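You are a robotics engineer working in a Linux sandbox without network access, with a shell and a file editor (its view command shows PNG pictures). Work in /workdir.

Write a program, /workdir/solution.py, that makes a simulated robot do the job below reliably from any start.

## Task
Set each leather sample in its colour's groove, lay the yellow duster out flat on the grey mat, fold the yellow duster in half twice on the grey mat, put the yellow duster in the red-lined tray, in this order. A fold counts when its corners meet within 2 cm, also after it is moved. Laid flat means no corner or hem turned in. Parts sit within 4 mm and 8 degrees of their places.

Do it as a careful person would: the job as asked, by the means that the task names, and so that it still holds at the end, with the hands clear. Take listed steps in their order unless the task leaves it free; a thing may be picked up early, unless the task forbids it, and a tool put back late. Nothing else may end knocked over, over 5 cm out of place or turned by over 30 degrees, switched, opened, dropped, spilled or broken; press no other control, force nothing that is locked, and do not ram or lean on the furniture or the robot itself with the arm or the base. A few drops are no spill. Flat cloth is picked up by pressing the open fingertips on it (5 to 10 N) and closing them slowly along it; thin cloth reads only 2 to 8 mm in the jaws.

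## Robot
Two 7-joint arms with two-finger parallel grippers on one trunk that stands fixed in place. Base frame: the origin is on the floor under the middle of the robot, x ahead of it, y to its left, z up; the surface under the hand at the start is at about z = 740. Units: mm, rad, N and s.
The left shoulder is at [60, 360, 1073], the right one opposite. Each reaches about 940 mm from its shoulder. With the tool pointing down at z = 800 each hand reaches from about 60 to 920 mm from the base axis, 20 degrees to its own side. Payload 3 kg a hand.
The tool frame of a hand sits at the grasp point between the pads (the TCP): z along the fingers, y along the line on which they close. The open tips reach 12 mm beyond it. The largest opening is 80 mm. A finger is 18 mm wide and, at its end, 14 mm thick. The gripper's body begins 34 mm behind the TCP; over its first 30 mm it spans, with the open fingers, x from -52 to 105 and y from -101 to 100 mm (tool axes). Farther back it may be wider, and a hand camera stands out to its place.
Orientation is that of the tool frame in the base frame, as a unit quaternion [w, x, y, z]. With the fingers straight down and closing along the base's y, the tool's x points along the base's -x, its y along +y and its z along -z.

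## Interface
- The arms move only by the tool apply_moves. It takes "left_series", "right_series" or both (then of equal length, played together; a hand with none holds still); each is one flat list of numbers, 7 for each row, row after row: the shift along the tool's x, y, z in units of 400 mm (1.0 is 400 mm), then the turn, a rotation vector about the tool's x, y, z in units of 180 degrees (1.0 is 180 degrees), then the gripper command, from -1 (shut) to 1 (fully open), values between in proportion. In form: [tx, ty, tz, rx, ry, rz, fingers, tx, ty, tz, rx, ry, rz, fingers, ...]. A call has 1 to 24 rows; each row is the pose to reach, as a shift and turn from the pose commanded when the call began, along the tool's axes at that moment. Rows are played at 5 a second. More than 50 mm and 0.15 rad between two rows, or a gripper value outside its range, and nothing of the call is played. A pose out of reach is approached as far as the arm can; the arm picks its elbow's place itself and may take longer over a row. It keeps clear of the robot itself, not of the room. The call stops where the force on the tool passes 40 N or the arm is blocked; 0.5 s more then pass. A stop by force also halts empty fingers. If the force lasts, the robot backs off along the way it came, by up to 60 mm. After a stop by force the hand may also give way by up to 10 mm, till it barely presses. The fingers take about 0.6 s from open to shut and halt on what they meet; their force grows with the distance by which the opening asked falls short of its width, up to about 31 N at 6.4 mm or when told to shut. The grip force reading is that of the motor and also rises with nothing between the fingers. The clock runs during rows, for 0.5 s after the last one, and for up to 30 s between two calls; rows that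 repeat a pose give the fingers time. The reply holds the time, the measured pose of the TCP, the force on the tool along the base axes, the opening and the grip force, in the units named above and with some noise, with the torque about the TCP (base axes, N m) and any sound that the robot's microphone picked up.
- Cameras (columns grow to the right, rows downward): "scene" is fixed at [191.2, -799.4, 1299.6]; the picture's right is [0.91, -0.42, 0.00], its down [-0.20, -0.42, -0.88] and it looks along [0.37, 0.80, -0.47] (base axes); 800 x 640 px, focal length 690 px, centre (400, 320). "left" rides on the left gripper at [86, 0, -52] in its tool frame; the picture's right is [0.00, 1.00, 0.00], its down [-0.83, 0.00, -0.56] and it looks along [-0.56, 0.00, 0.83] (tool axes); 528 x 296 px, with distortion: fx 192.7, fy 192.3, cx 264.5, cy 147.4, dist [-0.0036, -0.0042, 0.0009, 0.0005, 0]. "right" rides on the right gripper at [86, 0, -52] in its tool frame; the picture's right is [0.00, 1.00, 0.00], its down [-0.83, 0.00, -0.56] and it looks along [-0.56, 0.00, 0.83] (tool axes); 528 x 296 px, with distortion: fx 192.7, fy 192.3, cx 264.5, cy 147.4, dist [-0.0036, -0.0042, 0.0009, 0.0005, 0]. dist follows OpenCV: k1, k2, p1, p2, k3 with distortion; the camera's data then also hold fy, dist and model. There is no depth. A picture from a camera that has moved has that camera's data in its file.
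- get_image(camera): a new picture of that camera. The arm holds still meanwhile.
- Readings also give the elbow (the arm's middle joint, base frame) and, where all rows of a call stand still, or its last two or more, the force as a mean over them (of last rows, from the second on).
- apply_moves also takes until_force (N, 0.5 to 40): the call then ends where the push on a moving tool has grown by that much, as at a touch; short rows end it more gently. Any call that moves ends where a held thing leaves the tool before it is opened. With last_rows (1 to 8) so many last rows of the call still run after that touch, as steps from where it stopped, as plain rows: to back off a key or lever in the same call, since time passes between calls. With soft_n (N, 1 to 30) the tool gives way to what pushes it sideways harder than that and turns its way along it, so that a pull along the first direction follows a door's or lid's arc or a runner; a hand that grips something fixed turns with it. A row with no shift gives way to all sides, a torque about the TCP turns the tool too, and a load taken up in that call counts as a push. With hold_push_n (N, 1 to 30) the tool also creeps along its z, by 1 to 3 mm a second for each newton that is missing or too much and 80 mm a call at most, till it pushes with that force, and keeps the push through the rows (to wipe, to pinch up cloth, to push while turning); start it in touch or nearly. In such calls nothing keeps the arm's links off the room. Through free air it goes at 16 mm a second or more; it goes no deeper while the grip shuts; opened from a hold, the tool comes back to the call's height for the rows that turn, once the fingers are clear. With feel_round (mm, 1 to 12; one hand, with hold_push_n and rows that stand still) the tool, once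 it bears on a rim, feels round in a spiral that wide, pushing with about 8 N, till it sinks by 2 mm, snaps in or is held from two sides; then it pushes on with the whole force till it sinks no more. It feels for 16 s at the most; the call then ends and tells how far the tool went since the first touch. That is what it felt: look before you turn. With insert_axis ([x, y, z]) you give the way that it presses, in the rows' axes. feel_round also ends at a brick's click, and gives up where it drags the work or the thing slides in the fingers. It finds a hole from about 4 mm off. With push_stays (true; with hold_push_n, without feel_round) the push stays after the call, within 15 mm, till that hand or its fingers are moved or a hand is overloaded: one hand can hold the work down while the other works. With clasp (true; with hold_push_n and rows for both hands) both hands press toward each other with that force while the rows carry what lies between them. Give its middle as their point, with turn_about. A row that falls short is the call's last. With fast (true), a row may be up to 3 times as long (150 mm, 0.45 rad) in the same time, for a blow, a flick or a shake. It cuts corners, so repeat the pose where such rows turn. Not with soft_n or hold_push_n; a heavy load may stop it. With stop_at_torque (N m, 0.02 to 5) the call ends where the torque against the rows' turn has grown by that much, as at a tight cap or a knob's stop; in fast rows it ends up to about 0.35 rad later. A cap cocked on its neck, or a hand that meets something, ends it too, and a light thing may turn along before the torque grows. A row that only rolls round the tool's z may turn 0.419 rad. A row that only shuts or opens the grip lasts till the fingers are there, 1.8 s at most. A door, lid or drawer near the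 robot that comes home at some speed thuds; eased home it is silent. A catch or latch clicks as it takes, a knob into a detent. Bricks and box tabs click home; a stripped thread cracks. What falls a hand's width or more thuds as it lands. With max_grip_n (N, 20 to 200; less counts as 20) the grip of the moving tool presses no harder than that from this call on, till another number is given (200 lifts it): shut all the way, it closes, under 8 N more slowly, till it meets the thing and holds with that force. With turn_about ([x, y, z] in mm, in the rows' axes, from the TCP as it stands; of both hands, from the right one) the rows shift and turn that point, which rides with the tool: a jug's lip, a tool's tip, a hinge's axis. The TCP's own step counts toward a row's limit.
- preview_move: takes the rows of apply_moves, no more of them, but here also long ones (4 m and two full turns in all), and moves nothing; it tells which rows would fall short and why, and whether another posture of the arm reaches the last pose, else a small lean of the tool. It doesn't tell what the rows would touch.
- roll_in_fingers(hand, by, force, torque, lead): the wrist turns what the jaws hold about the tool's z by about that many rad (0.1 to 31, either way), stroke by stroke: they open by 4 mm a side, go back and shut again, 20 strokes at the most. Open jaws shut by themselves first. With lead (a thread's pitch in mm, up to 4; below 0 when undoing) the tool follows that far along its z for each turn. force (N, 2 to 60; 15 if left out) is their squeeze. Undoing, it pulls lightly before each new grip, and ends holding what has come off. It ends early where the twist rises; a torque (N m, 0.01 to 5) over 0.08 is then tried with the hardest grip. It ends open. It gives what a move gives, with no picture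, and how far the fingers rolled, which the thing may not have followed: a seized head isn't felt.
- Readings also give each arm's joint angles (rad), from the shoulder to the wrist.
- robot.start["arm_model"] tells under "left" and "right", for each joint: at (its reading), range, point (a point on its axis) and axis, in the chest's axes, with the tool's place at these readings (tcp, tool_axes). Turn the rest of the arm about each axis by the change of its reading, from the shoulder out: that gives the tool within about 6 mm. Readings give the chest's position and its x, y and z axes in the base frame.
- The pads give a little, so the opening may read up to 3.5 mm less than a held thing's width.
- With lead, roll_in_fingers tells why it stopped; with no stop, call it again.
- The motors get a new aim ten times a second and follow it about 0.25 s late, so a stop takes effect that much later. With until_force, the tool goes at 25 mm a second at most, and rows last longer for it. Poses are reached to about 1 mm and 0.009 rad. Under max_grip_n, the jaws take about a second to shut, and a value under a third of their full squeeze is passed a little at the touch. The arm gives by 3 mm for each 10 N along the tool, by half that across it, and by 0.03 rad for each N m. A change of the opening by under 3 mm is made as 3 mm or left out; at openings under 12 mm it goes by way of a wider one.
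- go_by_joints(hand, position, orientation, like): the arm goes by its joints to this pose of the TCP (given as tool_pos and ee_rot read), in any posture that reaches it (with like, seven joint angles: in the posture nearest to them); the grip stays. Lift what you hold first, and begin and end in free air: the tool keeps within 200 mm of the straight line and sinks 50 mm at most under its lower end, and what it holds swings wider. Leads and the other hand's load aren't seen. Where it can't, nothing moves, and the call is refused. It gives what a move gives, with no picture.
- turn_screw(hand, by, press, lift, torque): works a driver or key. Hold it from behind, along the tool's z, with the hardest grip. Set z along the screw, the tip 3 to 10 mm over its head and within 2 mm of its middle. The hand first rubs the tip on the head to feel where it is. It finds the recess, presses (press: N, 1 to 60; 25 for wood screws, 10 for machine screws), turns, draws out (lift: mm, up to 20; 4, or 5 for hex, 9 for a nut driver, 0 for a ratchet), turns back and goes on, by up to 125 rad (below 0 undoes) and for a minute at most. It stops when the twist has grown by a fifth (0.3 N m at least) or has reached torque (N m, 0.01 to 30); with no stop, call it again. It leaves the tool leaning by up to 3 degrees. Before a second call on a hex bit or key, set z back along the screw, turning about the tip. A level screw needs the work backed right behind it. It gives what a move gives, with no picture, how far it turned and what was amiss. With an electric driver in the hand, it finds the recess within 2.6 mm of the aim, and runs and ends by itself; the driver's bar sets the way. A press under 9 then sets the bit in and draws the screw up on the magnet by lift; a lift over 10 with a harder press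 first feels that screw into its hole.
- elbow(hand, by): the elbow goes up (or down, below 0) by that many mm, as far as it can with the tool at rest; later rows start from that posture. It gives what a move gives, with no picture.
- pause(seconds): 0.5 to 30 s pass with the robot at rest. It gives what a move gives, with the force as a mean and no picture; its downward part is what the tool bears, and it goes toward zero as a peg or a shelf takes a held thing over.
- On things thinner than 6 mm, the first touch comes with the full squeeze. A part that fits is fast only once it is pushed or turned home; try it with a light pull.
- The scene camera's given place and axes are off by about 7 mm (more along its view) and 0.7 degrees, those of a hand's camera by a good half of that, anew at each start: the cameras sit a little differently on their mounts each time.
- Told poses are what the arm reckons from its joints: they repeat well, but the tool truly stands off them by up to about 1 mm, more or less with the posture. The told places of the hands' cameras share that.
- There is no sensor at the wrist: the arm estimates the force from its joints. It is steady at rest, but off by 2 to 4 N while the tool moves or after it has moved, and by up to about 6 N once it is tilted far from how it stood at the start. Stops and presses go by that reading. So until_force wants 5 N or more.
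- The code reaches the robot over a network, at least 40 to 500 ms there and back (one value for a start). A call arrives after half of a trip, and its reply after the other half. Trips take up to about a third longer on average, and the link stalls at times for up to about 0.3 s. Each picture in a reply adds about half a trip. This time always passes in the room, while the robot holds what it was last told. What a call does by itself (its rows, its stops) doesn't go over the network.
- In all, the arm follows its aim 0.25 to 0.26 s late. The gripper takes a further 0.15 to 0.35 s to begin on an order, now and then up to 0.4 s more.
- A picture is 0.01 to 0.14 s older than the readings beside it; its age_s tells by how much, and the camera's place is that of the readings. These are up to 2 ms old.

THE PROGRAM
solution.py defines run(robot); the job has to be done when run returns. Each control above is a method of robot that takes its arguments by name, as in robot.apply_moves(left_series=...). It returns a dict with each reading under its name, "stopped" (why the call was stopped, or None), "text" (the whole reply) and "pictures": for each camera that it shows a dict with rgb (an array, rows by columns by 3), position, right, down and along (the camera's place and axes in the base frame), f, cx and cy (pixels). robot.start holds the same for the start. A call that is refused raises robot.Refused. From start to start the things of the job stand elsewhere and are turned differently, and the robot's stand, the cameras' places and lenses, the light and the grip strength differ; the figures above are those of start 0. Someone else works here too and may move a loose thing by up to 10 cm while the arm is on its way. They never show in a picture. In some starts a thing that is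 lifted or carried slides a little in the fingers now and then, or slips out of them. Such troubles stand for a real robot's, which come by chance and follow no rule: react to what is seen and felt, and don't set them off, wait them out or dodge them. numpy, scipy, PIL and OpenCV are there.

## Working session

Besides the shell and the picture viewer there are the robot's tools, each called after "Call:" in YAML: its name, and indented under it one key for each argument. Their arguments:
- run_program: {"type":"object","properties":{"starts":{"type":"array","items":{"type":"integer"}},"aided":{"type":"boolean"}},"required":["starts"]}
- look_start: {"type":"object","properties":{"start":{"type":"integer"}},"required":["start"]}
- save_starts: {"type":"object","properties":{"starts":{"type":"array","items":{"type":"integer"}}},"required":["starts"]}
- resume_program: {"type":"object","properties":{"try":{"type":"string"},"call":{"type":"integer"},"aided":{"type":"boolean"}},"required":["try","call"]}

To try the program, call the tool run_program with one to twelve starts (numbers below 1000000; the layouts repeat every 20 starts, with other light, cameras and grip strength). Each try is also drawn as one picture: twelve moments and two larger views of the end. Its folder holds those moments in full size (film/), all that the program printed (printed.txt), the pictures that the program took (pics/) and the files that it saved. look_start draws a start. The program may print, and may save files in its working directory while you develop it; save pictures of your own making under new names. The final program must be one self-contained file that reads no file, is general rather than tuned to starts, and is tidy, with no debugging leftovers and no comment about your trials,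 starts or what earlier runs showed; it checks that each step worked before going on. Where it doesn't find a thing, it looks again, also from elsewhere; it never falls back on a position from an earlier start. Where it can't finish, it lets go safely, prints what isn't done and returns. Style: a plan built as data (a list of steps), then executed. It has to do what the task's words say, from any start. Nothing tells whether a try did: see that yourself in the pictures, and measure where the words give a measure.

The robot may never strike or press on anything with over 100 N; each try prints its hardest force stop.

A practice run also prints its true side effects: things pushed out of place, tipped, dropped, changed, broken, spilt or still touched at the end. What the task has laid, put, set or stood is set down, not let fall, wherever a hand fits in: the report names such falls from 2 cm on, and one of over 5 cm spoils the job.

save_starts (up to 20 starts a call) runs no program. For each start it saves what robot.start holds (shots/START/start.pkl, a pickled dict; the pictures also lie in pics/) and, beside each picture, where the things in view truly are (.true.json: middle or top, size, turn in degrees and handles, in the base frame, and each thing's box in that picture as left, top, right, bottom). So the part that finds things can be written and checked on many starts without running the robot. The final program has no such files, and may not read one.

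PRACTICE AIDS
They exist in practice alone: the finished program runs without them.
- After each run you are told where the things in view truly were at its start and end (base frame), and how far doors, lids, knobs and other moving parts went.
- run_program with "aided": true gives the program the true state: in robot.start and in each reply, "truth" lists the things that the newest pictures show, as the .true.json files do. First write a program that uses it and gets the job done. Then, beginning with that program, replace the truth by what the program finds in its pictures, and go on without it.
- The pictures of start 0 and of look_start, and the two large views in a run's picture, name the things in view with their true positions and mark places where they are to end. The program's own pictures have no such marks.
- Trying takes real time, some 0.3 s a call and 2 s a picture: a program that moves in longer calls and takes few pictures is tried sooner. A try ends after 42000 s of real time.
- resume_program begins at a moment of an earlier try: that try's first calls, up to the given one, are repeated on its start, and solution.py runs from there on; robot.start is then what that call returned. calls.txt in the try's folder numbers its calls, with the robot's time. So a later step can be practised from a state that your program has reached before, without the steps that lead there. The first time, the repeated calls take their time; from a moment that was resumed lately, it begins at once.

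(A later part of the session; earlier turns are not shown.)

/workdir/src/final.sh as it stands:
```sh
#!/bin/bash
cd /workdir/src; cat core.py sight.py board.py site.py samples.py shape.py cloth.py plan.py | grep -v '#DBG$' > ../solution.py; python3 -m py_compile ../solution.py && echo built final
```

```bash
cd /workdir/src && ./final.sh && awk 'length>120' ../solution.py | head; wc ../solution.py; python3 -m pyflakes ../solution.py 2>&1 | head; grep -n "DBG\|debug" ../solution.py | head
```

```text
built final
  2147  13401 109258 ../solution.py
python3.13: No module named pyflakes
```

```bash
cd /workdir && sed -n 1,520p solution.py
```

```text
"""Sets the leather samples in their grooves, then spreads, folds and puts away the duster.

Lengths are in mm and angles in degrees, in the robot's base frame, unless a comment says otherwise.
"""
import math
from collections import namedtuple
from contextlib import suppress
from functools import partial
from itertools import takewhile

import cv2
import numpy as np
from scipy import ndimage, optimize
from scipy.spatial.transform import Rotation

SIDES = ("left", "right")
USUAL_TABLE = 740.0
TIP = 12.3                                  # the fingertips reach this far beyond the TCP
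CAMERA_AT = np.array([86.5, 0.0, -52.0])    # a hand camera's place in the tool frame
FINGERS_DOWN = np.diag([-1.0, 1.0, -1.0])
SHOULDERS = {"left": (60.0, 360.0, 1073.0), "right": (60.0, -360.0, 1073.0)}
WRIST_BEHIND, WRIST_ASIDE = 207.0, 88.0     # the wrist's place from the TCP, along and across the fingers
WRIST_RANGE = (226.0, 710.0)                # from the shoulder, with the elbow up
LOWEST_YAW = {"left": -225.0, "right": -135.0}


class Hitch(Exception):
    """A move or a check has failed; the step may be attempted again."""


class Short(Hitch):
    """An arm has fallen short of a pose."""


# ---------------------------------------------------------------- geometry

def vec(*parts):
    return np.array(parts, float)


def unit(v):
    return np.asarray(v, float) / np.linalg.norm(v)


def length(v):
    return float(np.linalg.norm(v))


def at(point, z):
    return vec(point[0], point[1], z)


def heading(angle):
    return vec(math.cos(math.radians(angle)), math.sin(math.radians(angle)))


def bearing(v):
    return math.degrees(math.atan2(v[1], v[0]))


def leftward(v):
    return vec(-v[1], v[0])


def wrap(angle, period=360.0):
    return (angle + period / 2) % period - period / 2


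def placed(points, pose):
    """Points of a thing's own frame in the outer frame, given its pose (x, y, yaw)."""
    points = np.array(points, float)
    ahead = heading(pose[2])
    points[..., :2] = points[..., :1] * ahead + points[..., 1:2] * leftward(ahead) + pose[:2]
    return points


def local(points, pose):
    """Points of the outer frame in the frame of a thing with the pose (x, y, yaw)."""
    ahead = heading(pose[2])
    return (np.asarray(points, float)[..., :2] - pose[:2]) @ np.array([ahead, leftward(ahead)]).T


def attitude(turn):
    """The tool's axes for (yaw, pitch, roll); at zero the fingers point down and the camera is on the robot's side."""
    return Rotation.from_euler("ZYX", turn, degrees=True).as_matrix() @ FINGERS_DOWN


def turn_of(axes, yaw):
    """The (yaw, pitch, roll) of the tool's axes, with the yaw nearest to the given one."""
    turn = Rotation.from_matrix(axes @ FINGERS_DOWN).as_euler("ZYX", degrees=True)
    turn[0] = yaw + wrap(turn[0] - yaw)
    return turn


def leaning(turn, direction, angle):
    """The turn of a hand that leans by the angle, with its wrist toward the level direction."""
    lean = Rotation.from_rotvec(angle * at(leftward(direction), 0), degrees=True).as_matrix()
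    return turn_of(lean @ attitude(turn), turn[0])


def yaw_facing(side, direction):
    """The yaw, within the arm's range, at which the hand's camera looks along the direction."""
    return (bearing(direction) - LOWEST_YAW[side]) % 360 + LOWEST_YAW[side]


To = namedtuple("To", "pos turn grip", defaults=(None, None, None))


def tips_to(point, turn, grip=None):
    """The hand's pose that has the fingertips at the point."""
    return To(point - TIP * attitude(turn)[:, 2], turn, grip)


def vantage(target, distance, yaw, pitch=23.0, grip=None):
    """The hand's pose that has the target in the middle of the free part of its camera's picture."""
    axes = attitude((yaw, pitch, 0.0))
    sight = axes @ vec(-math.sin(math.radians(23)), 0.0, math.cos(math.radians(23)))
    return To(target - distance * sight - axes @ CAMERA_AT, (yaw, pitch, 0.0), grip)


def overreach(side, pos, turn, strained=False):
    """How far, and which way, the wrist would lie outside the shell that the arm reaches with ease.

    A strained arm gets nearer by swinging its elbow aside, which is left to work close over the table.
    """
    nearest = WRIST_RANGE[0] - strained * np.interp(pos[2] - USUAL_TABLE, (90, 130), (45, 0))
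    along = attitude(turn)[:, 2]
    arm = pos - WRIST_BEHIND * along - SHOULDERS[side]
    arm -= WRIST_ASIDE * unit(arm - (arm @ along) * along)
    excess = arm - np.clip(length(arm), nearest, WRIST_RANGE[1]) * unit(arm)
    return excess if length(arm) > nearest else at(excess, 0)


def within_reach(side, pose):
    return length(overreach(side, pose.pos, pose.turn)) < 0.5


# ---------------------------------------------------------------- cameras

class View:
    """A picture with its camera's geometry; mount corrects the camera's told pose, and gain its colour cast."""

    FINGER_ROW = 200

    def __init__(self, picture, mount, gain):
        self.picture, self.gain = picture, gain
        self.rgb = np.asarray(picture["rgb"])
        u, _, vt = np.linalg.svd(np.array([picture["right"], picture["down"], picture["along"]], float))
        told = u @ vt
        self.axes = Rotation.from_rotvec(mount[3:], degrees=True).as_matrix() @ told
        self.eye = np.array(picture["position"], float) + mount[:3] @ told
        self.focal = vec(picture["f"], picture.get("fy", picture["f"]))
        self.middle = vec(picture["cx"], picture["cy"])
        self.dist = np.array(picture.get("dist", np.zeros(5)), float)

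    def project(self, points):
        seen = (np.asarray(points, float) - self.eye) @ self.axes.T
        depth = np.maximum(seen[..., 2], 1e-3)
        x, y = seen[..., 0] / depth, seen[..., 1] / depth
        k1, k2, p1, p2, k3 = self.dist
        r2 = np.minimum(x * x + y * y, 3.0)
        gain = 1 + r2 * (k1 + r2 * (k2 + r2 * k3))
        bent = np.stack([x * gain + 2 * p1 * x * y + p2 * (r2 + 2 * x * x),
                         y * gain + 2 * p2 * x * y + p1 * (r2 + 2 * y * y)], -1)
        return bent * self.focal + self.middle

    def on_level(self, pixels, z):
        """Where the rays through the pixels meet the level z."""
        matrix = np.array([[self.focal[0], 0, self.middle[0]], [0, self.focal[1], self.middle[1]], [0, 0, 1]])
        flat = cv2.undistortPoints(np.asarray(pixels, float).reshape(-1, 1, 2), matrix, self.dist).reshape(-1, 2)
        rays = np.c_[flat, np.ones(len(flat))] @ self.axes
        return self.eye + rays * (z - self.eye[2]) / rays[:, 2:]

    def shows(self, pixels):
        """Which pixels lie in the picture and clear of the hand's own fingers."""
        rows, columns = self.rgb.shape[:2]
        u, v = pixels[..., 0], pixels[..., 1]
        return (u > 2) & (u < columns - 3) & (v > 2) & (v < self.FINGER_ROW)

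    def colours(self, pixels):
        """The picture's colours at an array (rows, columns, 2) of pixels."""
        grid = pixels.astype(np.float32)
        return cv2.remap(self.rgb * np.float32(self.gain), grid[..., 0], grid[..., 1], cv2.INTER_LINEAR,
                         borderMode=cv2.BORDER_REPLICATE)

    def white(self):
        """The lightness of the table, on the scale of tones()."""
        return float(np.log(np.percentile(self.rgb[:self.FINGER_ROW:2, ::2].mean(-1), 90) + 8))


# ---------------------------------------------------------------- arms

class Arms:
    """Plays waypoints on one or both arms and keeps their latest readings."""

    def __init__(self, robot):
        self.robot = robot
        self.reading = robot.start
        self.grip = {side: self.width(side) if self.width(side) > 12 else 0.0 for side in SIDES}
        self.mount = {side: np.zeros(6) for side in SIDES}
        self.gain = {side: np.ones(3) for side in SIDES}
        self.stuck = set()      # the arms that have fallen short of a pose
        self.yaw = {side: 0.0 for side in SIDES}
        for side in SIDES:
            self.yaw[side] = yaw_facing(side, heading(self.turn(side)[0]))

    def pos(self, side):
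        return np.array(self.reading[side + "_tool_pos"], float)

    def axes(self, side):
        w, x, y, z = self.reading[side + "_ee_rot"]
        return Rotation.from_quat([x, y, z, w]).as_matrix()

    def tips(self, side):
        return self.pos(side) + TIP * self.axes(side)[:, 2]

    def turn(self, side):
        return turn_of(self.axes(side), self.yaw[side])

    def width(self, side):
        return self.reading[side + "_gripper_width"]

    def look(self, side):
        return View(self.robot.get_image(camera=side)["pictures"][side], self.mount[side], self.gain[side])

    def wait(self, seconds=0.5):
        self.reading = self.robot.pause(seconds=seconds)

    def untwist(self, side, pose):
        """If the arm has wandered into an awkward posture, takes it by its joints to the pose, with the elbow up."""
        joints = self.reading[side + "_joint angles"]
        if abs(joints[2]) < 0.7 and abs(joints[4]) < 1.4 and side not in self.stuck:
            return
        pos = pose.pos - overreach(side, pose.pos, pose.turn)
        offset, mirror = (pos - SHOULDERS[side])[:2], -1 if side == "left" else 1
        upright = [mirror * math.radians(bearing(offset)), (length(offset) - 520) / 400, 0, joints[3], 0, 1.0,
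                   mirror * math.radians(bearing(offset) - pose.turn[0])]
        x, y, z, w = Rotation.from_matrix(attitude(pose.turn)).as_quat().tolist()
        self.stuck.discard(side)
        try:
            self.reading = self.robot.go_by_joints(hand=side, position=pos.tolist(), orientation=[w, x, y, z],
                                                   like=upright)
            self.yaw[side] = pose.turn[0]
        except self.robot.Refused:
            self.reading = self.robot.elbow(hand=side, by=200)

    @staticmethod
    def _leg(now, aims, step):
        """The rows from one waypoint to the next: kept within reach, and shorter where a hand is low over the table."""
        paths, effort = {side: np.linspace(now[side], aims[side], 31) for side in aims}, np.full(30, 1e-6)
        for side, path in paths.items():
            path[1:, :3] -= [overreach(side, state[:3], state[3:6], True) for state in path[1:]]
            change = np.diff(path, axis=0)
            steps = np.where(path[1:, 2] < USUAL_TABLE + 40, min(step, 15), step)
            effort = np.max([effort, np.linalg.norm(change[:, :3], axis=1) / steps,
                             np.linalg.norm(change[:, 3:6], axis=1) / 7.5], axis=0)
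        spent = np.r_[0, np.cumsum(effort)]
        marks = np.linspace(0, spent[-1], math.ceil(spent[-1]) + 1)[1:]
        return {side: np.stack([np.interp(marks, spent, column) for column in path.T], -1)
                for side, path in paths.items()}

    def _states(self, ways, step):
        """Cuts the waypoints into rows of (x, y, z, yaw, pitch, roll, grip), equally many for each hand."""
        now = {side: np.r_[self.pos(side), self.turn(side), self.grip[side]] for side in ways}
        states = {side: [] for side in ways}
        for i in range(max(map(len, ways.values()))):
            aims = {side: now[side].copy() for side in ways}
            for side, way in ways.items():
                for part, value in zip((slice(0, 3), slice(3, 6), slice(6, 7)), way[min(i, len(way) - 1)]):
                    if value is not None:
                        aims[side][part] = value
            if any(length(aims[side] - now[side]) > 1e-6 for side in ways):
                for side, rows in self._leg(now, aims, step).items():
                    states[side] += list(rows)
                    now[side] = rows[-1]
        return states

    def _series(self, side, states):
        origin, axes = self.pos(side), self.axes(side)
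        series = []
        for state in states:
            series += list((state[:3] - origin) @ axes / 400)
            series += list(Rotation.from_matrix(axes.T @ attitude(state[3:6])).as_rotvec() / math.pi)
            series.append(np.clip(state[6] / 40 - 1, -1, 1))
        return [float(number) for number in series]

    def move(self, ways, step=40.0, **options):
        """Plays {side: [To, ...]}. Tells whether a touch that was asked for ended it; any other stop is a Hitch."""
        states = self._states(ways, step)
        count = max(map(len, states.values()))
        for rows in np.array_split(range(count), math.ceil(count / 22)) if count else ():
            part = {side: [states[side][row] for row in rows] for side in ways}
            series = {side + "_series": self._series(side, part[side]) for side in ways}
            try:
                self.reading = self.robot.apply_moves(**series, **options)
            except self.robot.Refused as refusal:
                raise Hitch(f"a move was refused: {refusal}") from refusal
            stopped = self.reading["stopped"]
            for side in ways:
                self.yaw[side] = part[side][-1][3]
                self.grip[side] = self.width(side) if stopped and self.width(side) > 12 else part[side][-1][6]
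            if stopped and "as much as was asked" in stopped:
                return True
            if stopped:
                raise Hitch(stopped)
            short = {side for side in ways if length(self.pos(side) - part[side][-1][:3]) > 15}
            self.stuck |= short
            if short:
                raise Short("an arm can't follow the way")
        return False

    def go(self, side, *way, **options):
        return self.move({side: way}, **options)

    def touch(self, side, spot, turn, lowest, highest):
        """Lowers the TCP over the spot till the hand feels a touch below highest, or reaches lowest."""
        if length(self.pos(side)[:2] - spot[:2]) > 10:
            raise Hitch("the hand does not reach the spot")
        for _ in range(4):
            self.go(side, To(at(spot, lowest), turn), step=2.0, until_force=5)
            if self.pos(side)[2] < highest:
                break
        return self.pos(side)


# ---------------------------------------------------------------- seeing: common tools

class Plan:
    """A square top view of the level z, resampled from a picture; rows run along x and columns along y."""

    def __init__(self, view, middle, size, z, scale):
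        self.scale = scale
        steps = np.arange(-size / 2, size / 2, scale)
        self.origin = np.asarray(middle[:2], float) + steps[0]
        self.xy = np.stack(np.meshgrid(middle[0] + steps, middle[1] + steps, indexing="ij"), -1)
        pixels = view.project(np.dstack([self.xy, np.full(self.xy.shape[:2], z)]))
        self.seen = view.shows(pixels)
        self.rgb = view.colours(pixels)

    def point(self, cell):
        return self.origin + np.asarray(cell, float) * self.scale

    def sample(self, image, points):
        cells = (np.asarray(points, float)[..., :2] - self.origin) / self.scale
        return ndimage.map_coordinates(np.asarray(image, np.float32), np.moveaxis(cells, -1, 0), order=1)

    def stencil(self, shape, yaw, reach):
        """The function shape, of points in a thing's own frame, as a filter kernel for that yaw."""
        steps = np.arange(-round(reach / self.scale), round(reach / self.scale) + 1) * self.scale
        grid = np.stack(np.meshgrid(steps, steps, indexing="ij"), -1)
        return shape(local(grid, vec(0, 0, yaw))).astype(np.float32)

    def match(self, image, shape, reach, yaws):
        """For each cell, the best response of the image to the shape and the yaw that gives it."""
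        image = np.asarray(image, np.float32)
        best, best_yaw = np.full(image.shape, -np.inf, np.float32), np.zeros(image.shape)
        for yaw in yaws:
            response = cv2.filter2D(image, -1, self.stencil(shape, yaw, reach), borderType=cv2.BORDER_CONSTANT)
            best_yaw[response > best] = yaw
            best = np.maximum(best, response)
        return best, best_yaw

    def peak(self, response, yaws):
        cell = np.unravel_index(np.argmax(response), response.shape)
        return np.r_[self.point(cell), yaws[cell]], float(response[cell])


def tones(rgb):
    """Logarithmic colours: lightness, red over green, and yellow over blue."""
    r, g, b = np.moveaxis(np.log(np.asarray(rgb, np.float32) + 8), -1, 0)
    return np.stack([(r + g + b) / 3, r - g, (r + g) / 2 - b], -1)


def softened(misfits):
    """Residuals for a least-squares fit that pays little heed to outliers."""
    return np.sign(misfits) * np.sqrt(np.log1p(misfits ** 2))


def share(mask):
    return mask / max(mask.sum(), 1)


def square_distance(points, half):
    """Signed distance from a rectangle's outline, positive outside."""
    return np.max(np.abs(points) - half, axis=-1)


def square_outline(side, count, margin):
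    """Points along a square's sides and the outward normal at each."""
    along = np.linspace(margin - side / 2, side / 2 - margin, count)
    normals = np.repeat([heading(angle) for angle in (0, 90, 180, 270)], count, axis=0)
    return normals * side / 2 + np.tile(along, 4)[:, None] * normals[:, ::-1] * (-1, 1), normals


def dark_edges(view, points, normals, reach, accept):
    """Finds the pixel near each point where the picture turns most from dark to light along the normal.

    accept judges the tones of the dark and the light side. Returns the indices of the points that have such an
    edge within reach (mm), and the edges' pixels.
    """
    start = view.project(points)
    across = view.project(points + np.c_[normals, np.zeros(len(normals))]) - start
    along = view.project(points + np.c_[-normals[:, 1], normals[:, 0], np.zeros(len(normals))]) - start
    along /= np.linalg.norm(along, axis=1, keepdims=True) + 1e-9
    across -= along * (across * along).sum(1, keepdims=True)
    density = np.linalg.norm(across, axis=1, keepdims=True) + 1e-9
    across = across / density

    def strip(offsets):
        pixels = start[:, None] + offsets[..., None] * across[:, None]
        return pixels, sum(view.colours(pixels + k * along[:, None]) for k in (-1, 0, 1)) / 3

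    offsets = np.linspace(-1, 1, 41) * (reach * np.minimum(density, 4) + 0.5)
    rise = (strip(offsets + 1.0)[1] - strip(offsets - 1.0)[1]).mean(-1)
    offset = np.take_along_axis(offsets, rise.argmax(1)[:, None], 1)
    for _ in range(2):
        pixels, colours = strip(offset + np.linspace(-2.5, 2.5, 11))
        dark, light = colours[:, :2].mean(1), colours[:, -2:].mean(1)
        filled = (colours.mean(-1) - dark.mean(-1)[:, None]) / np.maximum((light - dark).mean(-1), 1)[:, None]
        offset = offset + 2.75 * (1 - 2 * np.clip(filled, 0, 1).mean(1, keepdims=True))
    good = np.flatnonzero(view.shows(pixels).all(1) & accept(tones(dark), tones(light)))
    return good, (start + offset * across)[good]


# ---------------------------------------------------------------- the mat, and the cameras' mounts

MAT_SIDE = 390.0
MAT_THICKNESS = 2.0


def on_mat(points, mat):
    """Signed distance from the mat's outline, negative on the mat."""
    return square_distance(local(points, mat), MAT_SIDE / 2)


def spot_mat(view, z):
    """The rough pose of the mat, a grey square darker than what lies round it, or None."""
    plan = Plan(view, view.eye, 1400, z, 5.0)
    tone = tones(plan.rgb)
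    table = np.median(tone[plan.seen & (tone[..., 0] >= np.percentile(tone[plan.seen, 0], 80))], axis=0)
    light, red, yellow = np.moveaxis(tone - table, -1, 0)
    grey = (light < -0.4) & (light > -1.45) & (np.abs(red + 0.06) < 0.12) & (np.abs(yellow + 0.17) < 0.2)
    evidence = plan.seen * (grey * 1.0 - (light > -0.3))

    def shape(points):
        distance = square_distance(points, MAT_SIDE / 2)
        return share((distance < 0) & (distance > -40)) - share((distance > 0) & (distance < 18))

    pose, score = plan.peak(*plan.match(evidence, shape, 0.75 * MAT_SIDE, range(-45, 45, 3)))
    return pose if score > 0.9 else None


def mat_to_table(dark, light):
    return (light[:, 0] - dark[:, 0] > 0.45) & (light[:, 1] - dark[:, 1] < 0.14) & (light[:, 2] - dark[:, 2] < 0.32)


def grey_gain(view, mat, z):
    """The gains of red, green and blue that make the mat neutral grey."""
    plan = Plan(view, mat, MAT_SIDE / 2, z, 4.0)
    grey = np.median(plan.rgb[plan.seen], axis=0) / view.gain
    return grey.mean() / grey


def calibrate(views, mat, z):
    """Fits the mat's pose and the camera's mount to the mat's edges in one hand's pictures."""
    outline, normals = square_outline(MAT_SIDE, 40, 14)
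    # The unknowns: the mat's pose, the bloom of light edges in pixels, the mount, and a small slip of each view.
    known = np.r_[mat, 0.0, np.zeros(6 + 3 * len(views))]
    spread = np.r_[30, 30, 5, 0.3, 4, 4, 6, 0.5, 0.5, 0.5, np.full(3 * len(views), 0.4)]
    guess = known.copy()

    def corrected(guess, number):
        slip = np.r_[guess[10 + 3 * number:13 + 3 * number], 0, 0, 0]
        return View(views[number].picture, guess[4:10] + slip, views[number].gain)

    def misfit(guess, edges, noise):
        parts = []
        for number, index, pixels, levels in edges:
            view = corrected(guess, number)
            points = view.on_level(pixels, levels[:, None])
            beyond = (local(points, guess[:3]) * normals[index]).sum(1) - MAT_SIDE / 2
            parts.append(beyond * view.focal[0] / np.linalg.norm(points - view.eye, axis=1) - guess[3])
        return np.r_[softened(np.concatenate(parts) / noise), (guess - known) / spread]

    for reach, noise in ((24, 3.0), (14, 1.5), (7, 0.7), (3, 0.3), (2, 0.3)):
        edges = []
        for number in range(len(views)):
            view = corrected(guess, number)
            levels = z - MAT_THICKNESS * (normals @ local(view.eye, guess[:3]) > MAT_SIDE / 2)
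            index, pixels = dark_edges(view, np.c_[placed(outline, guess[:3]), levels],
                                       placed(normals, vec(0, 0, guess[2])), reach, mat_to_table)
            if len(index):
                edges.append((number, index, pixels, levels[index]))
        if sum(len(edge[1]) for edge in edges) < 20 * len(views):
            raise Hitch("the mat's edges are not seen well enough")
        fit = optimize.least_squares(misfit, guess, x_scale=spread, args=(edges, noise), max_nfev=12)
        guess = fit.x
    if np.median(np.abs(fit.fun)) > 1.0:
        raise Hitch("the pictures of the mat disagree")
    return guess[:3], guess[4:10]


# ---------------------------------------------------------------- seeing: board, samples and leaflet

# A sample and its groove are arcs. In their own frame the apex is the origin and the ends curve toward +x.
ARC_RADIUS = 110.0
SAMPLE_HALF_LENGTH, SAMPLE_HALF_WIDTH, SAMPLE_HEIGHT = 43.0, 3.0, 10.0
GROOVE_HALF_SPAN, GROOVE_HALF_WIDTH, GROOVE_DEPTH = 44.5, 3.9, 5.0
GROOVE_APEXES = -78.5 + 25.0 * np.arange(7)
DOT_FROM_APEX = vec(7.5, -53.5)
BOARD_HALF_SIZE = vec(98, 64)
BOARD_HEIGHT = 13.0
LEAFLET_HALF_WIDTH, LEAFLET_SLOPE = 210.0, 0.73
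TABLE_TONE, GROOVE_TONE = vec(-0.3, 0.06, 0.18), vec(-1.1, 0.05, 0.09)


def arc_points(along):
    angle = np.asarray(along, float) / ARC_RADIUS
    return ARC_RADIUS * np.stack([1 - np.cos(angle), np.sin(angle)], -1)
```

```bash
cd /workdir && sed -n 520,1050p solution.py
```

```text
def arc_distance(points, half_width=SAMPLE_HALF_WIDTH):
    """Signed distance from a sample's footprint, positive outside."""
    x, y = ARC_RADIUS - points[..., 0], points[..., 1]
    return np.maximum(np.abs(np.hypot(x, y) - ARC_RADIUS) - half_width,
                      np.abs(np.arctan2(y, x)) * ARC_RADIUS - SAMPLE_HALF_LENGTH)


class Board(namedtuple("Board", "pose top slope")):
    """The board's pose, and the height and slopes (along its own axes) of its top."""

    def points(self, own):
        own = np.asarray(own, float)
        return np.concatenate([placed(own, self.pose), (self.top + own @ self.slope)[..., None]], -1)

    def groove(self, number):
        """The pose of a groove's apex, and the height of the board's top there."""
        x, y, z = self.points(vec(GROOVE_APEXES[number], 0))
        return vec(x, y, self.pose[2]), z

    def patch_tones(self, view, patch, height=0.0):
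        """The mean colour at these points, given from a groove's apex, for each groove."""
        pixels = view.project(self.points([patch + (x, 0) for x in GROOVE_APEXES]) + (0, 0, height))
        return tones(view.colours(pixels).mean(1)) - (view.white(), 0, 0)

    def dot_tones(self, view):
        return self.patch_tones(view, DOT_FROM_APEX + [(x, y) for x in (-2.5, 0, 2.5) for y in (-2.5, 0, 2.5)])

    def filled_grooves(self, view, dots, play):
        """Which grooves show their dot's colour at both ends and in the middle, within that play to the sides."""
        contents = np.array([[self.patch_tones(view, arc_points(np.arange(-8, 9) + along) + (aside, 0), 3)
                              for along in (-30, 0, 30)] for aside in np.linspace(-play, play, 5)])
        return (tone_gap(contents, dots) < tone_gap(contents, GROOVE_TONE)).any(0).all(0)


def spot_board(view, table, near=None):
    """The rough pose of the board, by its grooves in the wood, or None; near is kept unless it fits clearly worse."""
    top = table + BOARD_HEIGHT
    plan = Plan(view, view.eye, 800, top, 2.5) if near is None else Plan(view, near, 520, top, 2.0)
    light, red, yellow = np.moveaxis(tones(plan.rgb), -1, 0)
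    wood = (light > view.white() - 0.65) & (red > 0.12) & (red < 0.36) & (yellow > 0.32) & (yellow < 0.72)

    def shape(points):
        outside = square_distance(points, BOARD_HALF_SIZE)
        groove = np.min([arc_distance(points - (x, 0), GROOVE_HALF_WIDTH) for x in GROOVE_APEXES], axis=0)
        return (share((outside < 0) & (groove > 1)) - 1.2 * share(groove < -0.5)
                - 0.5 * share((outside > 8) & (outside < 24)))

    yaws = range(0, 360, 3) if near is None else near[2] + np.arange(-45, 46, 3)
    response, yaws = plan.match(plan.seen * (2.0 * wood - 1), shape, 150, yaws)
    pose, score = plan.peak(response, yaws)
    if near is not None and plan.sample(response, [near])[0] > score - 0.3:
        pose = near
    return Board(pose, top, np.zeros(2)) if score > (1.6 if near is None else 0.7) else None


def groove_outline(number):
    """Points along a groove's rim, in the board's frame, and the normals toward the wood."""
    along = np.linspace(-40, 40, 21)
    radial = np.stack([-np.cos(along / ARC_RADIUS), np.sin(along / ARC_RADIUS)], -1)
    ends = [(ARC_RADIUS - math.sqrt(ARC_RADIUS ** 2 - GROOVE_HALF_SPAN ** 2) + x, y * GROOVE_HALF_SPAN)
            for y in (1, -1) for x in (-1.5, 0, 1.5)]
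    points = np.r_[arc_points(along) + GROOVE_HALF_WIDTH * radial, arc_points(along) - GROOVE_HALF_WIDTH * radial, ends]
    return points + (GROOVE_APEXES[number], 0), np.r_[radial, -radial, [(0, 1)] * 3, [(0, -1)] * 3]


def fit_board(view, board, grooves, doubt):
    """Refines the board's pose on the rims of these empty grooves, or returns None if they are not there.

    doubt is how far (mm) the given pose may be off.
    """
    points, normals = (np.concatenate(part) for part in zip(*map(groove_outline, grooves)))
    known = np.r_[board.pose, board.top, board.slope]
    spread = doubt * vec(1, 1, 0.4, 0.3, 0.003, 0.003)
    guess = known.copy()

    def posed(guess):
        return Board(guess[:3], guess[3], guess[4:])

    def misfit(guess, index, pixels, noise):
        rim = posed(guess).points(points[index])
        beyond = ((local(view.on_level(pixels, rim[:, 2:]), guess[:3]) - points[index]) * normals[index]).sum(1)
        return np.r_[softened(beyond / noise), (guess - known) / spread]

    for reach, noise in ((4, 1.0), (2, 0.4), (1, 0.25)):
        rim = posed(guess).points(points)
        index, pixels = dark_edges(view, rim, placed(normals, vec(0, 0, guess[2])), reach, groove_to_wood)
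        if len(index) < 12:
            return None
        fit = optimize.least_squares(misfit, guess, x_scale=spread, args=(index, pixels, noise))
        guess = fit.x
    agreeing = np.sum(np.abs(fit.fun[:len(index)]) < 1.2)
    return posed(guess) if agreeing >= max(12, 0.45 * view.shows(view.project(rim)).sum()) else None


def groove_to_wood(dark, light):
    return (light[:, 0] - dark[:, 0] > 0.3) & (light[:, 2] > 0.25)


Sample = namedtuple("Sample", "pose tone quality")


def oddness(tone, ground, shadow=0.45):
    """How far colours differ from the ground's, other than by a shadow that deep."""
    change = tone - ground
    light = np.maximum(change[..., 0] - 0.1, 0) + np.maximum(-change[..., 0] - shadow, 0)
    return np.sqrt((0.5 * light) ** 2 + change[..., 1] ** 2 + change[..., 2] ** 2)


def sample_shape(points):
    distance = arc_distance(points)
    return share(distance < -1) - share((distance > 6) & (distance < 12))


def spot_stray(view, board):
    """The pose of a sample that lies on the board's wood, or None."""
    plan = Plan(view, board.pose, 300, board.top + 3, 1.0)
    own = local(plan.xy, board.pose)
    groove = np.min([arc_distance(own - (x, 0), GROOVE_HALF_WIDTH) for x in GROOVE_APEXES], axis=0)
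    wood = plan.seen & (square_distance(own, (BOARD_HALF_SIZE[0] - 3, GROOVE_HALF_SPAN)) < 0) & (groove > 2.5)
    if not wood.any():
        return None
    tone = tones(plan.rgb)
    odd = wood * np.clip((oddness(tone, np.median(tone[wood], axis=0)) - 0.08) / 0.1, 0, 1)
    pose, score = plan.peak(*plan.match(odd, sample_shape, 60, range(0, 360, 4)))
    return pose if score > 0.2 else None


def shows_board(plan, view, site, z):
    """Which cells of a plan of the level z show the board."""
    rays = (plan.xy - view.eye[:2]) / (view.eye[2] - z)
    hits = np.array([view.eye[:2] + rays * (view.eye[2] - site.table - height) for height in (0, BOARD_HEIGHT)])
    return square_distance(local(hits, site.board), BOARD_HALF_SIZE).min(0) < 3


def spot_samples(view, site, middle, size):
    """All that looks like a sample standing on the table or the mat, in a square of that size."""
    plan = Plan(view, middle, size, site.table + SAMPLE_HEIGHT / 2, 1.5)
    board = shows_board(plan, view, site, site.table + SAMPLE_HEIGHT / 2)
    beside = ndimage.binary_dilation(board, iterations=20) & ~board & plan.seen & (on_mat(plan.xy, site.mat) > 0)
    if beside.any():
        plan.rgb[board] = np.median(plan.rgb[beside], axis=0)
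    ground = tones(cv2.medianBlur(np.clip(plan.rgb, 0, 255).astype(np.uint8), 25))
    odd = np.clip((oddness(tones(cv2.GaussianBlur(plan.rgb, (0, 0), 0.7)), ground) - 0.03) / 0.09, 0, 1)
    plain = plan.seen & (np.abs(ground[..., 1] - 0.03) < 0.11) & (np.abs(ground[..., 2] - 0.1) < 0.21)
    plain &= ground[..., 0] > view.white() - 1.5

    response, yaws = plan.match(odd * plain, sample_shape, 60, range(0, 360, 6))
    found = []
    for _ in range(14):
        pose, score = plan.peak(response, yaws)
        if score < 0.35:
            break
        response[arc_distance(local(plan.xy, pose)) < 14] = 0
        flipped = np.r_[placed(vec(6, 0), pose), pose[2] + 180]
        fits = [fit for fit in (fit_sample(view, site, start) for start in (pose, flipped)) if fit]
        if fits:
            found.append(max(fits, key=lambda fit: fit.quality))
    return found


def ground_under(pose, site):
    """The level of a standing sample's underside at its apex."""
    return site.table + MAT_THICKNESS * np.mean(on_mat(placed(arc_points([-40, 0, 0, 40]), pose), site.mat) < 0)


def fit_sample(view, site, pose):
    """Fits a sample that stands on the table or the mat, starting from the pose; None if none is wholly in view."""
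    foot = ground_under(pose, site)
    spine = placed(arc_points([-SAMPLE_HALF_LENGTH, 0, SAMPLE_HALF_LENGTH]), pose)
    if not view.shows(view.project(np.c_[spine, np.full(3, foot + SAMPLE_HEIGHT / 2)])).all():
        return None
    return fit_outline(view, site, foot, lambda change: pose + change, 3)


def fit_outline(view, site, foot, posed, count):
    """Fits an upright sample whose underside is at the level foot and whose pose is posed(count numbers near zero)."""
    middle, change = foot + SAMPLE_HEIGHT / 2, np.zeros(count)
    pose = posed(change)
    grain = np.clip(length(at(pose, foot) - view.eye) / view.focal[0], 0.5, 1.5)
    plan = Plan(view, pose, 130, middle, grain)
    near = plan.seen & (arc_distance(local(plan.xy, pose)) < 14) & ~shows_board(plan, view, site, middle)

    def hits(z):
        return view.eye[:2] + (plan.xy[near] - view.eye[:2]) * (view.eye[2] - z) / (view.eye[2] - middle)

    edge = on_mat(hits(site.table + MAT_THICKNESS), site.mat)
    near[near] = np.abs(edge) > 3
    dark, tone = edge[np.abs(edge) > 3] < 0, tones(plan.rgb)[near]
    slices = [(hits(middle + SAMPLE_HEIGHT / 2 * h), SAMPLE_HALF_WIDTH * math.sqrt(1 - h * h))
              for h in (-0.85, -0.45, 0, 0.45, 0.85)]

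    def outside(pose):
        return np.min([arc_distance(local(points, pose), half_width) for points, half_width in slices], axis=0)

    def misfit(change, cover):
        return 0.5 - 0.5 * np.tanh(outside(posed(change)) / grain) - cover

    # A poor fit is taken further on the assumption that something lies right beside the sample.
    for stage in range(5):
        distance, crowded = outside(pose), stage > 2
        core = distance < -1.2
        if core.sum() < 20:
            return None
        own, cover, white = np.median(tone[core], axis=0), np.zeros(len(tone)), view.white()
        for part, darkness, most in ((dark, 1.0, 2.0 if foot < site.table + 10 else 0.4), (~dark, 0.0, 0.4)):
            if np.sum(part & (distance > 5)) > 10:
                ground = np.median(tone[part & (distance > 5)], axis=0)
                cover[part] = likeness(tone[part], own, ground, most, crowded)
                white = max(white, ground[0] + darkness)
        fit = optimize.least_squares(misfit, change, args=(cover,), max_nfev=15)
        change, pose = fit.x, posed(fit.x)
        distance = outside(pose)
        quality = 1 - np.sum(fit.fun[distance < 6] ** 2) / max(np.sum(distance < 0), 1)
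        if stage == 2 and quality > 0.8:
            break
    return Sample(pose, own - (white, 0, 0), quality) if quality > 0.3 else None


def likeness(tone, own, ground, most, crowded):
    """How much of each pixel a sample of the tone own covers; a contrast to the ground counts up to most."""
    shadow = 0.45 if own[0] < ground[0] - 0.3 and not (crowded and length((own - ground)[1:]) > 0.45) else 1.2
    cover = oddness(tone, ground, shadow) / np.clip(oddness(own, ground), 0.11, most)
    if crowded:
        blends = np.linspace(ground, 1.5 * own - 0.5 * ground, 12)[:, None]
        cover *= np.linalg.norm((tone - blends)[..., 1:], axis=-1).min(0) < 0.18
    return np.clip((cover - 0.3) / 0.5, 0, 1)


def tone_gap(one, other):
    return np.linalg.norm((one - other) * (0.5, 1, 1), axis=-1)


def faded_gap(tone, true):
    """As tone_gap, for a thin thing seen from afar, whose colour is mixed with the table's."""
    return min(tone_gap(tone, TABLE_TONE + part * (true - TABLE_TONE)) for part in (0.65, 0.8, 0.95, 1.1))


def spot_leaflet(view, mat, table):
    """The pose of the middle of the leaflet's foot, beyond the mat's middle, with +x into the leaflet; or None."""
    plan = Plan(view, view.eye, 800, table, 2.0)
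    light, red, yellow = np.moveaxis(tones(plan.rgb), -1, 0)
    pale = plan.seen & (light > view.white() - 0.7) & (red < 0.12) & (yellow > 0.08) & (yellow < 0.27)
    pale &= local(plan.xy, mat)[..., 0] > 100
    paper = light - 4 * yellow
    step = (np.roll(paper, -2, 0) - np.roll(paper, 2, 0)) * (np.roll(pale, -2, 0) & np.roll(pale, 2, 0))

    def shape(points):
        return share(square_distance(points, vec(2, LEAFLET_HALF_WIDTH)) < 0)

    pose, score = plan.peak(*plan.match(np.clip(step, -0.4, 0.4), shape, LEAFLET_HALF_WIDTH, np.arange(-30, 30, 0.5)))
    return pose if score > 0.27 else None


# ---------------------------------------------------------------- the workplace

class Site:
    """The arms, and what is known of the table that they work on."""

    SURVEY_SPOTS = ((540, 0), (620, 150), (620, -150), (420, 150), (420, -150))

    def __init__(self, robot):
        self.arms = Arms(robot)
        self.table = USUAL_TABLE
        self.mat = None
        self.leaflet = None
        self.board = None
        self.tray = None
        self.contact = {}       # each hand's TCP height when its fingertips touch the mat
        self.calibrated = False

    def point(self, x, y, z=None):
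        """A point given in the mat's frame, with its height over the table."""
        return at(placed(vec(x, y), self.mat), self.table + (MAT_THICKNESS if z is None else z))

    def extent(self, pose, half_size):
        """The least and the greatest y, in the mat's frame, of a rectangular thing."""
        ys = local(placed(np.array([(1, 1), (1, -1), (-1, 1), (-1, -1)]) * half_size, pose), self.mat)[:, 1]
        return ys.min(), ys.max()

    def raised(self, side, height=130):
        """The hand's place, but at least that high over the table."""
        here = self.arms.pos(side)
        return at(here, max(here[2], self.table + height))

    def rest(self, side):
        """The pose in which a hand waits, out on its own side."""
        y = (450 if side == "left" else -450) + (0 if self.mat is None else self.mat[1] / 2)
        return To(vec(400, y, self.table + 260), (0, 0, 0))

    def stand_back(self, sides=SIDES):
        """Raises both hands, and takes the given ones to their rest."""
        self.arms.move({side: [To(self.raised(side))] for side in SIDES})
        for side in SIDES:
            self.arms.untwist(side, self.rest(side))
        self.arms.move({side: [self.rest(side)] for side in sides})

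    def has_bearings(self):
        return self.calibrated

    def get_bearings(self):
        """Finds the mat, feels its height with each hand, and calibrates each hand's camera on its edges."""
        arms, poses = self.arms, []
        for side, other, sign in (("left", "right", -1), ("right", "left", 1)):
            self.stand_back([other])
            arms.go(side, To(self.raised(side, 300), grip=44))
            if self.mat is None:
                self.mat = self.search_mat(side)
            views = []
            for x, y, distance, yaw, pitch in ((0, 0, 450, 0, 23), (0, 0, 340, 90, 23), (70, 0, 300, 165, 23),
                                               (90, 20, 210, 90, 0), (110, 0, 210, 0, 0)):
                arms.go(side, vantage(self.point(x, sign * y), distance, sign * yaw, pitch))
                views.append(arms.look(side))
            arms.gain[side] = grey_gain(views[0], self.mat, self.point(0, 0)[2])
            self.feel_mat(side)
            views = [View(view.picture, np.zeros(6), arms.gain[side]) for view in views]
            try:
                pose, arms.mount[side] = calibrate(views, self.mat, self.contact[side] - TIP)
            except Hitch:
                self.mat = None
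                raise
            poses.append(pose)
            self.mat = np.mean(poses, axis=0)
        self.table = np.mean(list(self.contact.values())) - TIP - MAT_THICKNESS
        self.calibrated = True

    def search_mat(self, side):
        for spot in self.SURVEY_SPOTS:
            self.arms.go(side, vantage(at(spot, self.table), 470, 0))
            pose = spot_mat(self.arms.look(side), self.table + MAT_THICKNESS)
            if pose is not None:
                return pose
        raise Hitch("the grey mat is not found")

    def feel_mat(self, side):
        spot, level = self.point(0, 40), self.table + MAT_THICKNESS + TIP
        self.arms.go(side, To(at(spot, level + 40), (0, 0, 0)), To(at(spot, level + 12)))
        self.contact[side] = self.arms.touch(side, spot, (0, 0, 0), level - 12, level + 6)[2]
        self.arms.go(side, To(at(spot, level + 100)))

    def clearance(self, pos, turn):
        """How far the hand's body stays in front of the leaflet at this pose."""
        if self.leaflet is None:
            return math.inf
        body = [(x, sign * y, -34) for x, y in ((-52, 25), (-30, 101), (30, 101), (108, 25)) for sign in (-1, 1)]
        points = pos + np.array(body) @ attitude(turn).T
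        own = local(points, self.leaflet)
        gaps = LEAFLET_SLOPE * (points[:, 2] - self.table) - own[:, 0]
        return gaps.min() if np.abs(own[:, 1]).min() < LEAFLET_HALF_WIDTH + 20 else math.inf

    def clear_of_leaflet(self, pos):
        """The position, moved away from the leaflet as far as an upright hand needs to turn freely."""
        if self.leaflet is None:
            return pos
        lack = local(pos, self.leaflet)[0] + 128 - LEAFLET_SLOPE * (pos[2] + 34 - self.table)
        return pos - max(lack, 0) * at(heading(self.leaflet[2]), 0)

    def travel(self, side, pose, height):
        """Takes a hand to the pose, rising to that height over the table first, and keeps it off the leaflet."""
        raised = self.raised(side, height)
        over = at(pose.pos, max(pose.pos[2], self.table + height))
        aloft = bool(pose.pos[2] > self.table + 130)
        with suppress(*[Short] * aloft):
            self.arms.go(side, To(raised), To(self.clear_of_leaflet(raised)),
                         pose._replace(pos=self.clear_of_leaflet(over)), To(over), pose)
        if aloft:
            self.arms.untwist(side, pose)


# ---------------------------------------------------------------- the samples

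Hold = namedtuple("Hold", "pose drop")     # a held sample's pose in the hand's level frame; its underside below the TCP


class Sorter:
    """Sets the samples in their grooves, with the right hand."""

    HAND = "right"
    SEARCH_SPOTS = ((-70, -290), (140, -290), (130, -60), (-70, -60), (140, -480), (-70, -480), (30, 120))
    BITE = 4.0          # the fingertips' height over a held sample's underside
    CARRY = 62.0        # the TCP's height over the table while a sample is carried
    DEPTH_PLAY = 2.8    # how far from its proper depth a seated sample may be felt
    OPENING = 16.0
    USUAL_LEAN, MOST_LEAN = 12, 20

    def __init__(self, site):
        self.site, self.arms = site, site.arms
        self.board = None
        self.dots = None
        self.loose = []     # where loose samples were last seen
        self.vain = []      # where a close look has shown no sample
        self.stray = None   # the pose of a sample that lies on top of the board
        self.filled = set()
        self.pressed = set()    # the filled grooves whose samples have been felt to lie deep enough
        self.sure = False   # whether the board has been checked since a sample was last handled
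        self.misses = 0     # how often in a row the fingers have shut on nothing
        self.slid = 0       # how far the board has been pushed aside

    @property
    def empty(self):
        return [number for number in range(len(GROOVE_APEXES)) if number not in self.filled]

    def look_from(self, pose):
        self.site.travel(self.HAND, pose, self.CARRY)
        return self.arms.look(self.HAND)

    def hand_yaw(self, sample_yaw):
        """The hand's yaw for taking a sample, such that the wrist is at ease when it is over the grooves."""
        at_board = 30 + wrap(self.board.pose[2] + 60, 180)
        return yaw_facing(self.HAND, heading(at_board + sample_yaw - self.board.pose[2]))

    # ---- the board

    def view_board(self, board):
        """Looks down on the board at its supposed pose. Returns the view, or None if the board isn't there."""
        view = self.look_from(vantage(at(board.pose, board.top), 210, 30 + wrap(board.pose[2] + 60, 180)))
        rough = spot_board(view, self.site.table, board.pose)
        if rough is None or length((rough.pose - board.pose)[:2]) > 30:
            return None
        unmoved = board is self.board and np.array_equal(rough.pose, board.pose)
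        board = board._replace(pose=rough.pose)
        fitted = fit_board(view, board, self.empty, 1.5 * len(self.empty)) if self.empty else board
        if fitted is None and not unmoved:
            return None
        self.board = fitted or board
        self.site.board = self.board.pose
        return view

    def find_board(self):
        """Finds the board, where it was last seen or by looking round, and returns a view of it from above."""
        view = self.board and self.view_board(self.board)
        for spot in self.SEARCH_SPOTS:
            if view is None:
                rough = spot_board(self.look_from(vantage(self.site.point(*spot), 340, 0)), self.site.table)
                view = rough and self.view_board(rough)
        if view is None:
            raise Hitch("the grooved board is not found")
        return view

    def check_board(self):
        """Reads the dots' colours, and sees which grooves hold their samples and whether one lies on the wood."""
        view = self.find_board()
        if self.dots is None:
            self.dots = self.board.dot_tones(view)
        surely, maybe = (self.board.filled_grooves(view, self.dots, play) for play in (0, 2))
        for number, dot in enumerate(self.dots):
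            if tone_gap(dot, GROOVE_TONE) > 0.3 and surely[number] == maybe[number]:
                self.filled = self.filled | {number} if surely[number] else self.filled - {number}
        self.stray = spot_stray(view, self.board)
        if self.stray is not None:
            self.filled -= {number for number in self.filled
                            if length((self.board.groove(number)[0] - self.stray)[:2]) < 12}
        self.pressed &= self.filled
        self.sure = True

    def seated(self, count):
        return self.sure and self.stray is None and len(self.pressed) >= count

    def still_seated(self):
        self.site.stand_back(["left"])
        self.check_board()
        return self.seated(len(GROOVE_APEXES))

    # ---- finding a sample

    def is_loose(self, sample):
        off_board = square_distance(local(sample.pose, self.board.pose), BOARD_HALF_SIZE) > 3
        least = 0.6 if on_mat(sample.pose, self.site.mat) < 0 else 0.75
        return off_board and sample.quality > least and min(faded_gap(sample.tone, dot) for dot in self.dots) < 0.25

    def find_samples(self):
        """Looks round till as many loose samples are seen as there are empty grooves."""
        site, seen = self.site, []
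        for count, spot in enumerate(self.SEARCH_SPOTS, 1):
            view = self.look_from(vantage(site.point(*spot), 340, 0))
            if site.leaflet is None:
                site.leaflet = spot_leaflet(view, site.mat, site.table)
            seen += [sample for sample in spot_samples(view, site, view.eye, 640)
                     if self.is_loose(sample) and all(length((sample.pose - pose)[:2]) > 25 for pose in self.vain)]
            seen.sort(key=lambda sample: -sample.quality)
            seen = [one for i, one in enumerate(seen)
                    if all(length((one.pose - other.pose)[:2]) > 15 for other in seen[:i])]
            if len(seen) >= len(self.empty) and count > 1:
                break
        self.loose = [sample.pose for sample in seen[:len(self.empty)]]
        if not self.loose:
            self.vain, self.sure = [], False
            raise Hitch("no loose sample is found")

    def room(self, grasp):
        """How far the hand would stay from the leaflet at this grasp; little or none if the arm has to strain."""
        if not -100 < grasp.turn[0] < 195:
            return -math.inf
        strain = length(overreach(self.HAND, grasp.pos, grasp.turn))
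        return min(self.site.clearance(grasp.pos, grasp.turn), 15 - strain / 2)

    def close_look(self, pose):
        """Measures the sample last seen at the pose, from straight over it. Returns it and its groove's number."""
        site = self.site
        for _ in range(3):
            yaw = 45 + wrap(pose[2] + 45, 180)
            if -100 < self.hand_yaw(pose[2]) < 195:
                yaw = self.hand_yaw(pose[2])
            over = site.clear_of_leaflet(at(pose[:2] + 12 * heading(yaw), site.table + 85))
            view = self.look_from(To(over, (yaw, 0, 0), self.OPENING))
            sample = fit_sample(view, site, pose)
            if not (sample and self.is_loose(sample)):
                near = filter(self.is_loose, spot_samples(view, site, pose, 360))
                sample = min(near, key=lambda sample: length((sample.pose - pose)[:2]), default=None)
            if sample is None:
                break
            pose, change = sample.pose, sample.pose - pose
            if length(change[:2]) < 12 and abs(wrap(change[2])) < 12:
                self.loose = [other for other in self.loose if length((other - pose)[:2]) > 15]
                return pose, int(np.argmin(tone_gap(sample.tone, self.dots)))
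        self.vain.append(pose)
        raise Hitch("a sample is not where it was seen")

    def rake(self, pose, pull):
        """Draws a sample a little away from the leaflet with the shut fingertips, but never against the mat's edge."""
        site, arms, hand = self.site, self.arms, self.HAND
        spine = placed(arc_points(np.linspace(-1, 1, 44) * SAMPLE_HALF_LENGTH), pose)
        back = -heading(site.leaflet[2])
        while pull > 4 and on_mat(spine + pull * back, site.mat).min() < 12:
            pull -= 2
        if pull <= 4:
            return False
        spine = local(spine, site.leaflet)
        hooks = [vec(spine[np.abs(spine[:, 1] - y) < 17, 0].max() + 14, y) for y in spine[:, 1]]
        hook = min(hooks, key=lambda hook: 10 * max(hook[0] + 7, 0) + abs(hook[1] - spine[:, 1].mean()))
```

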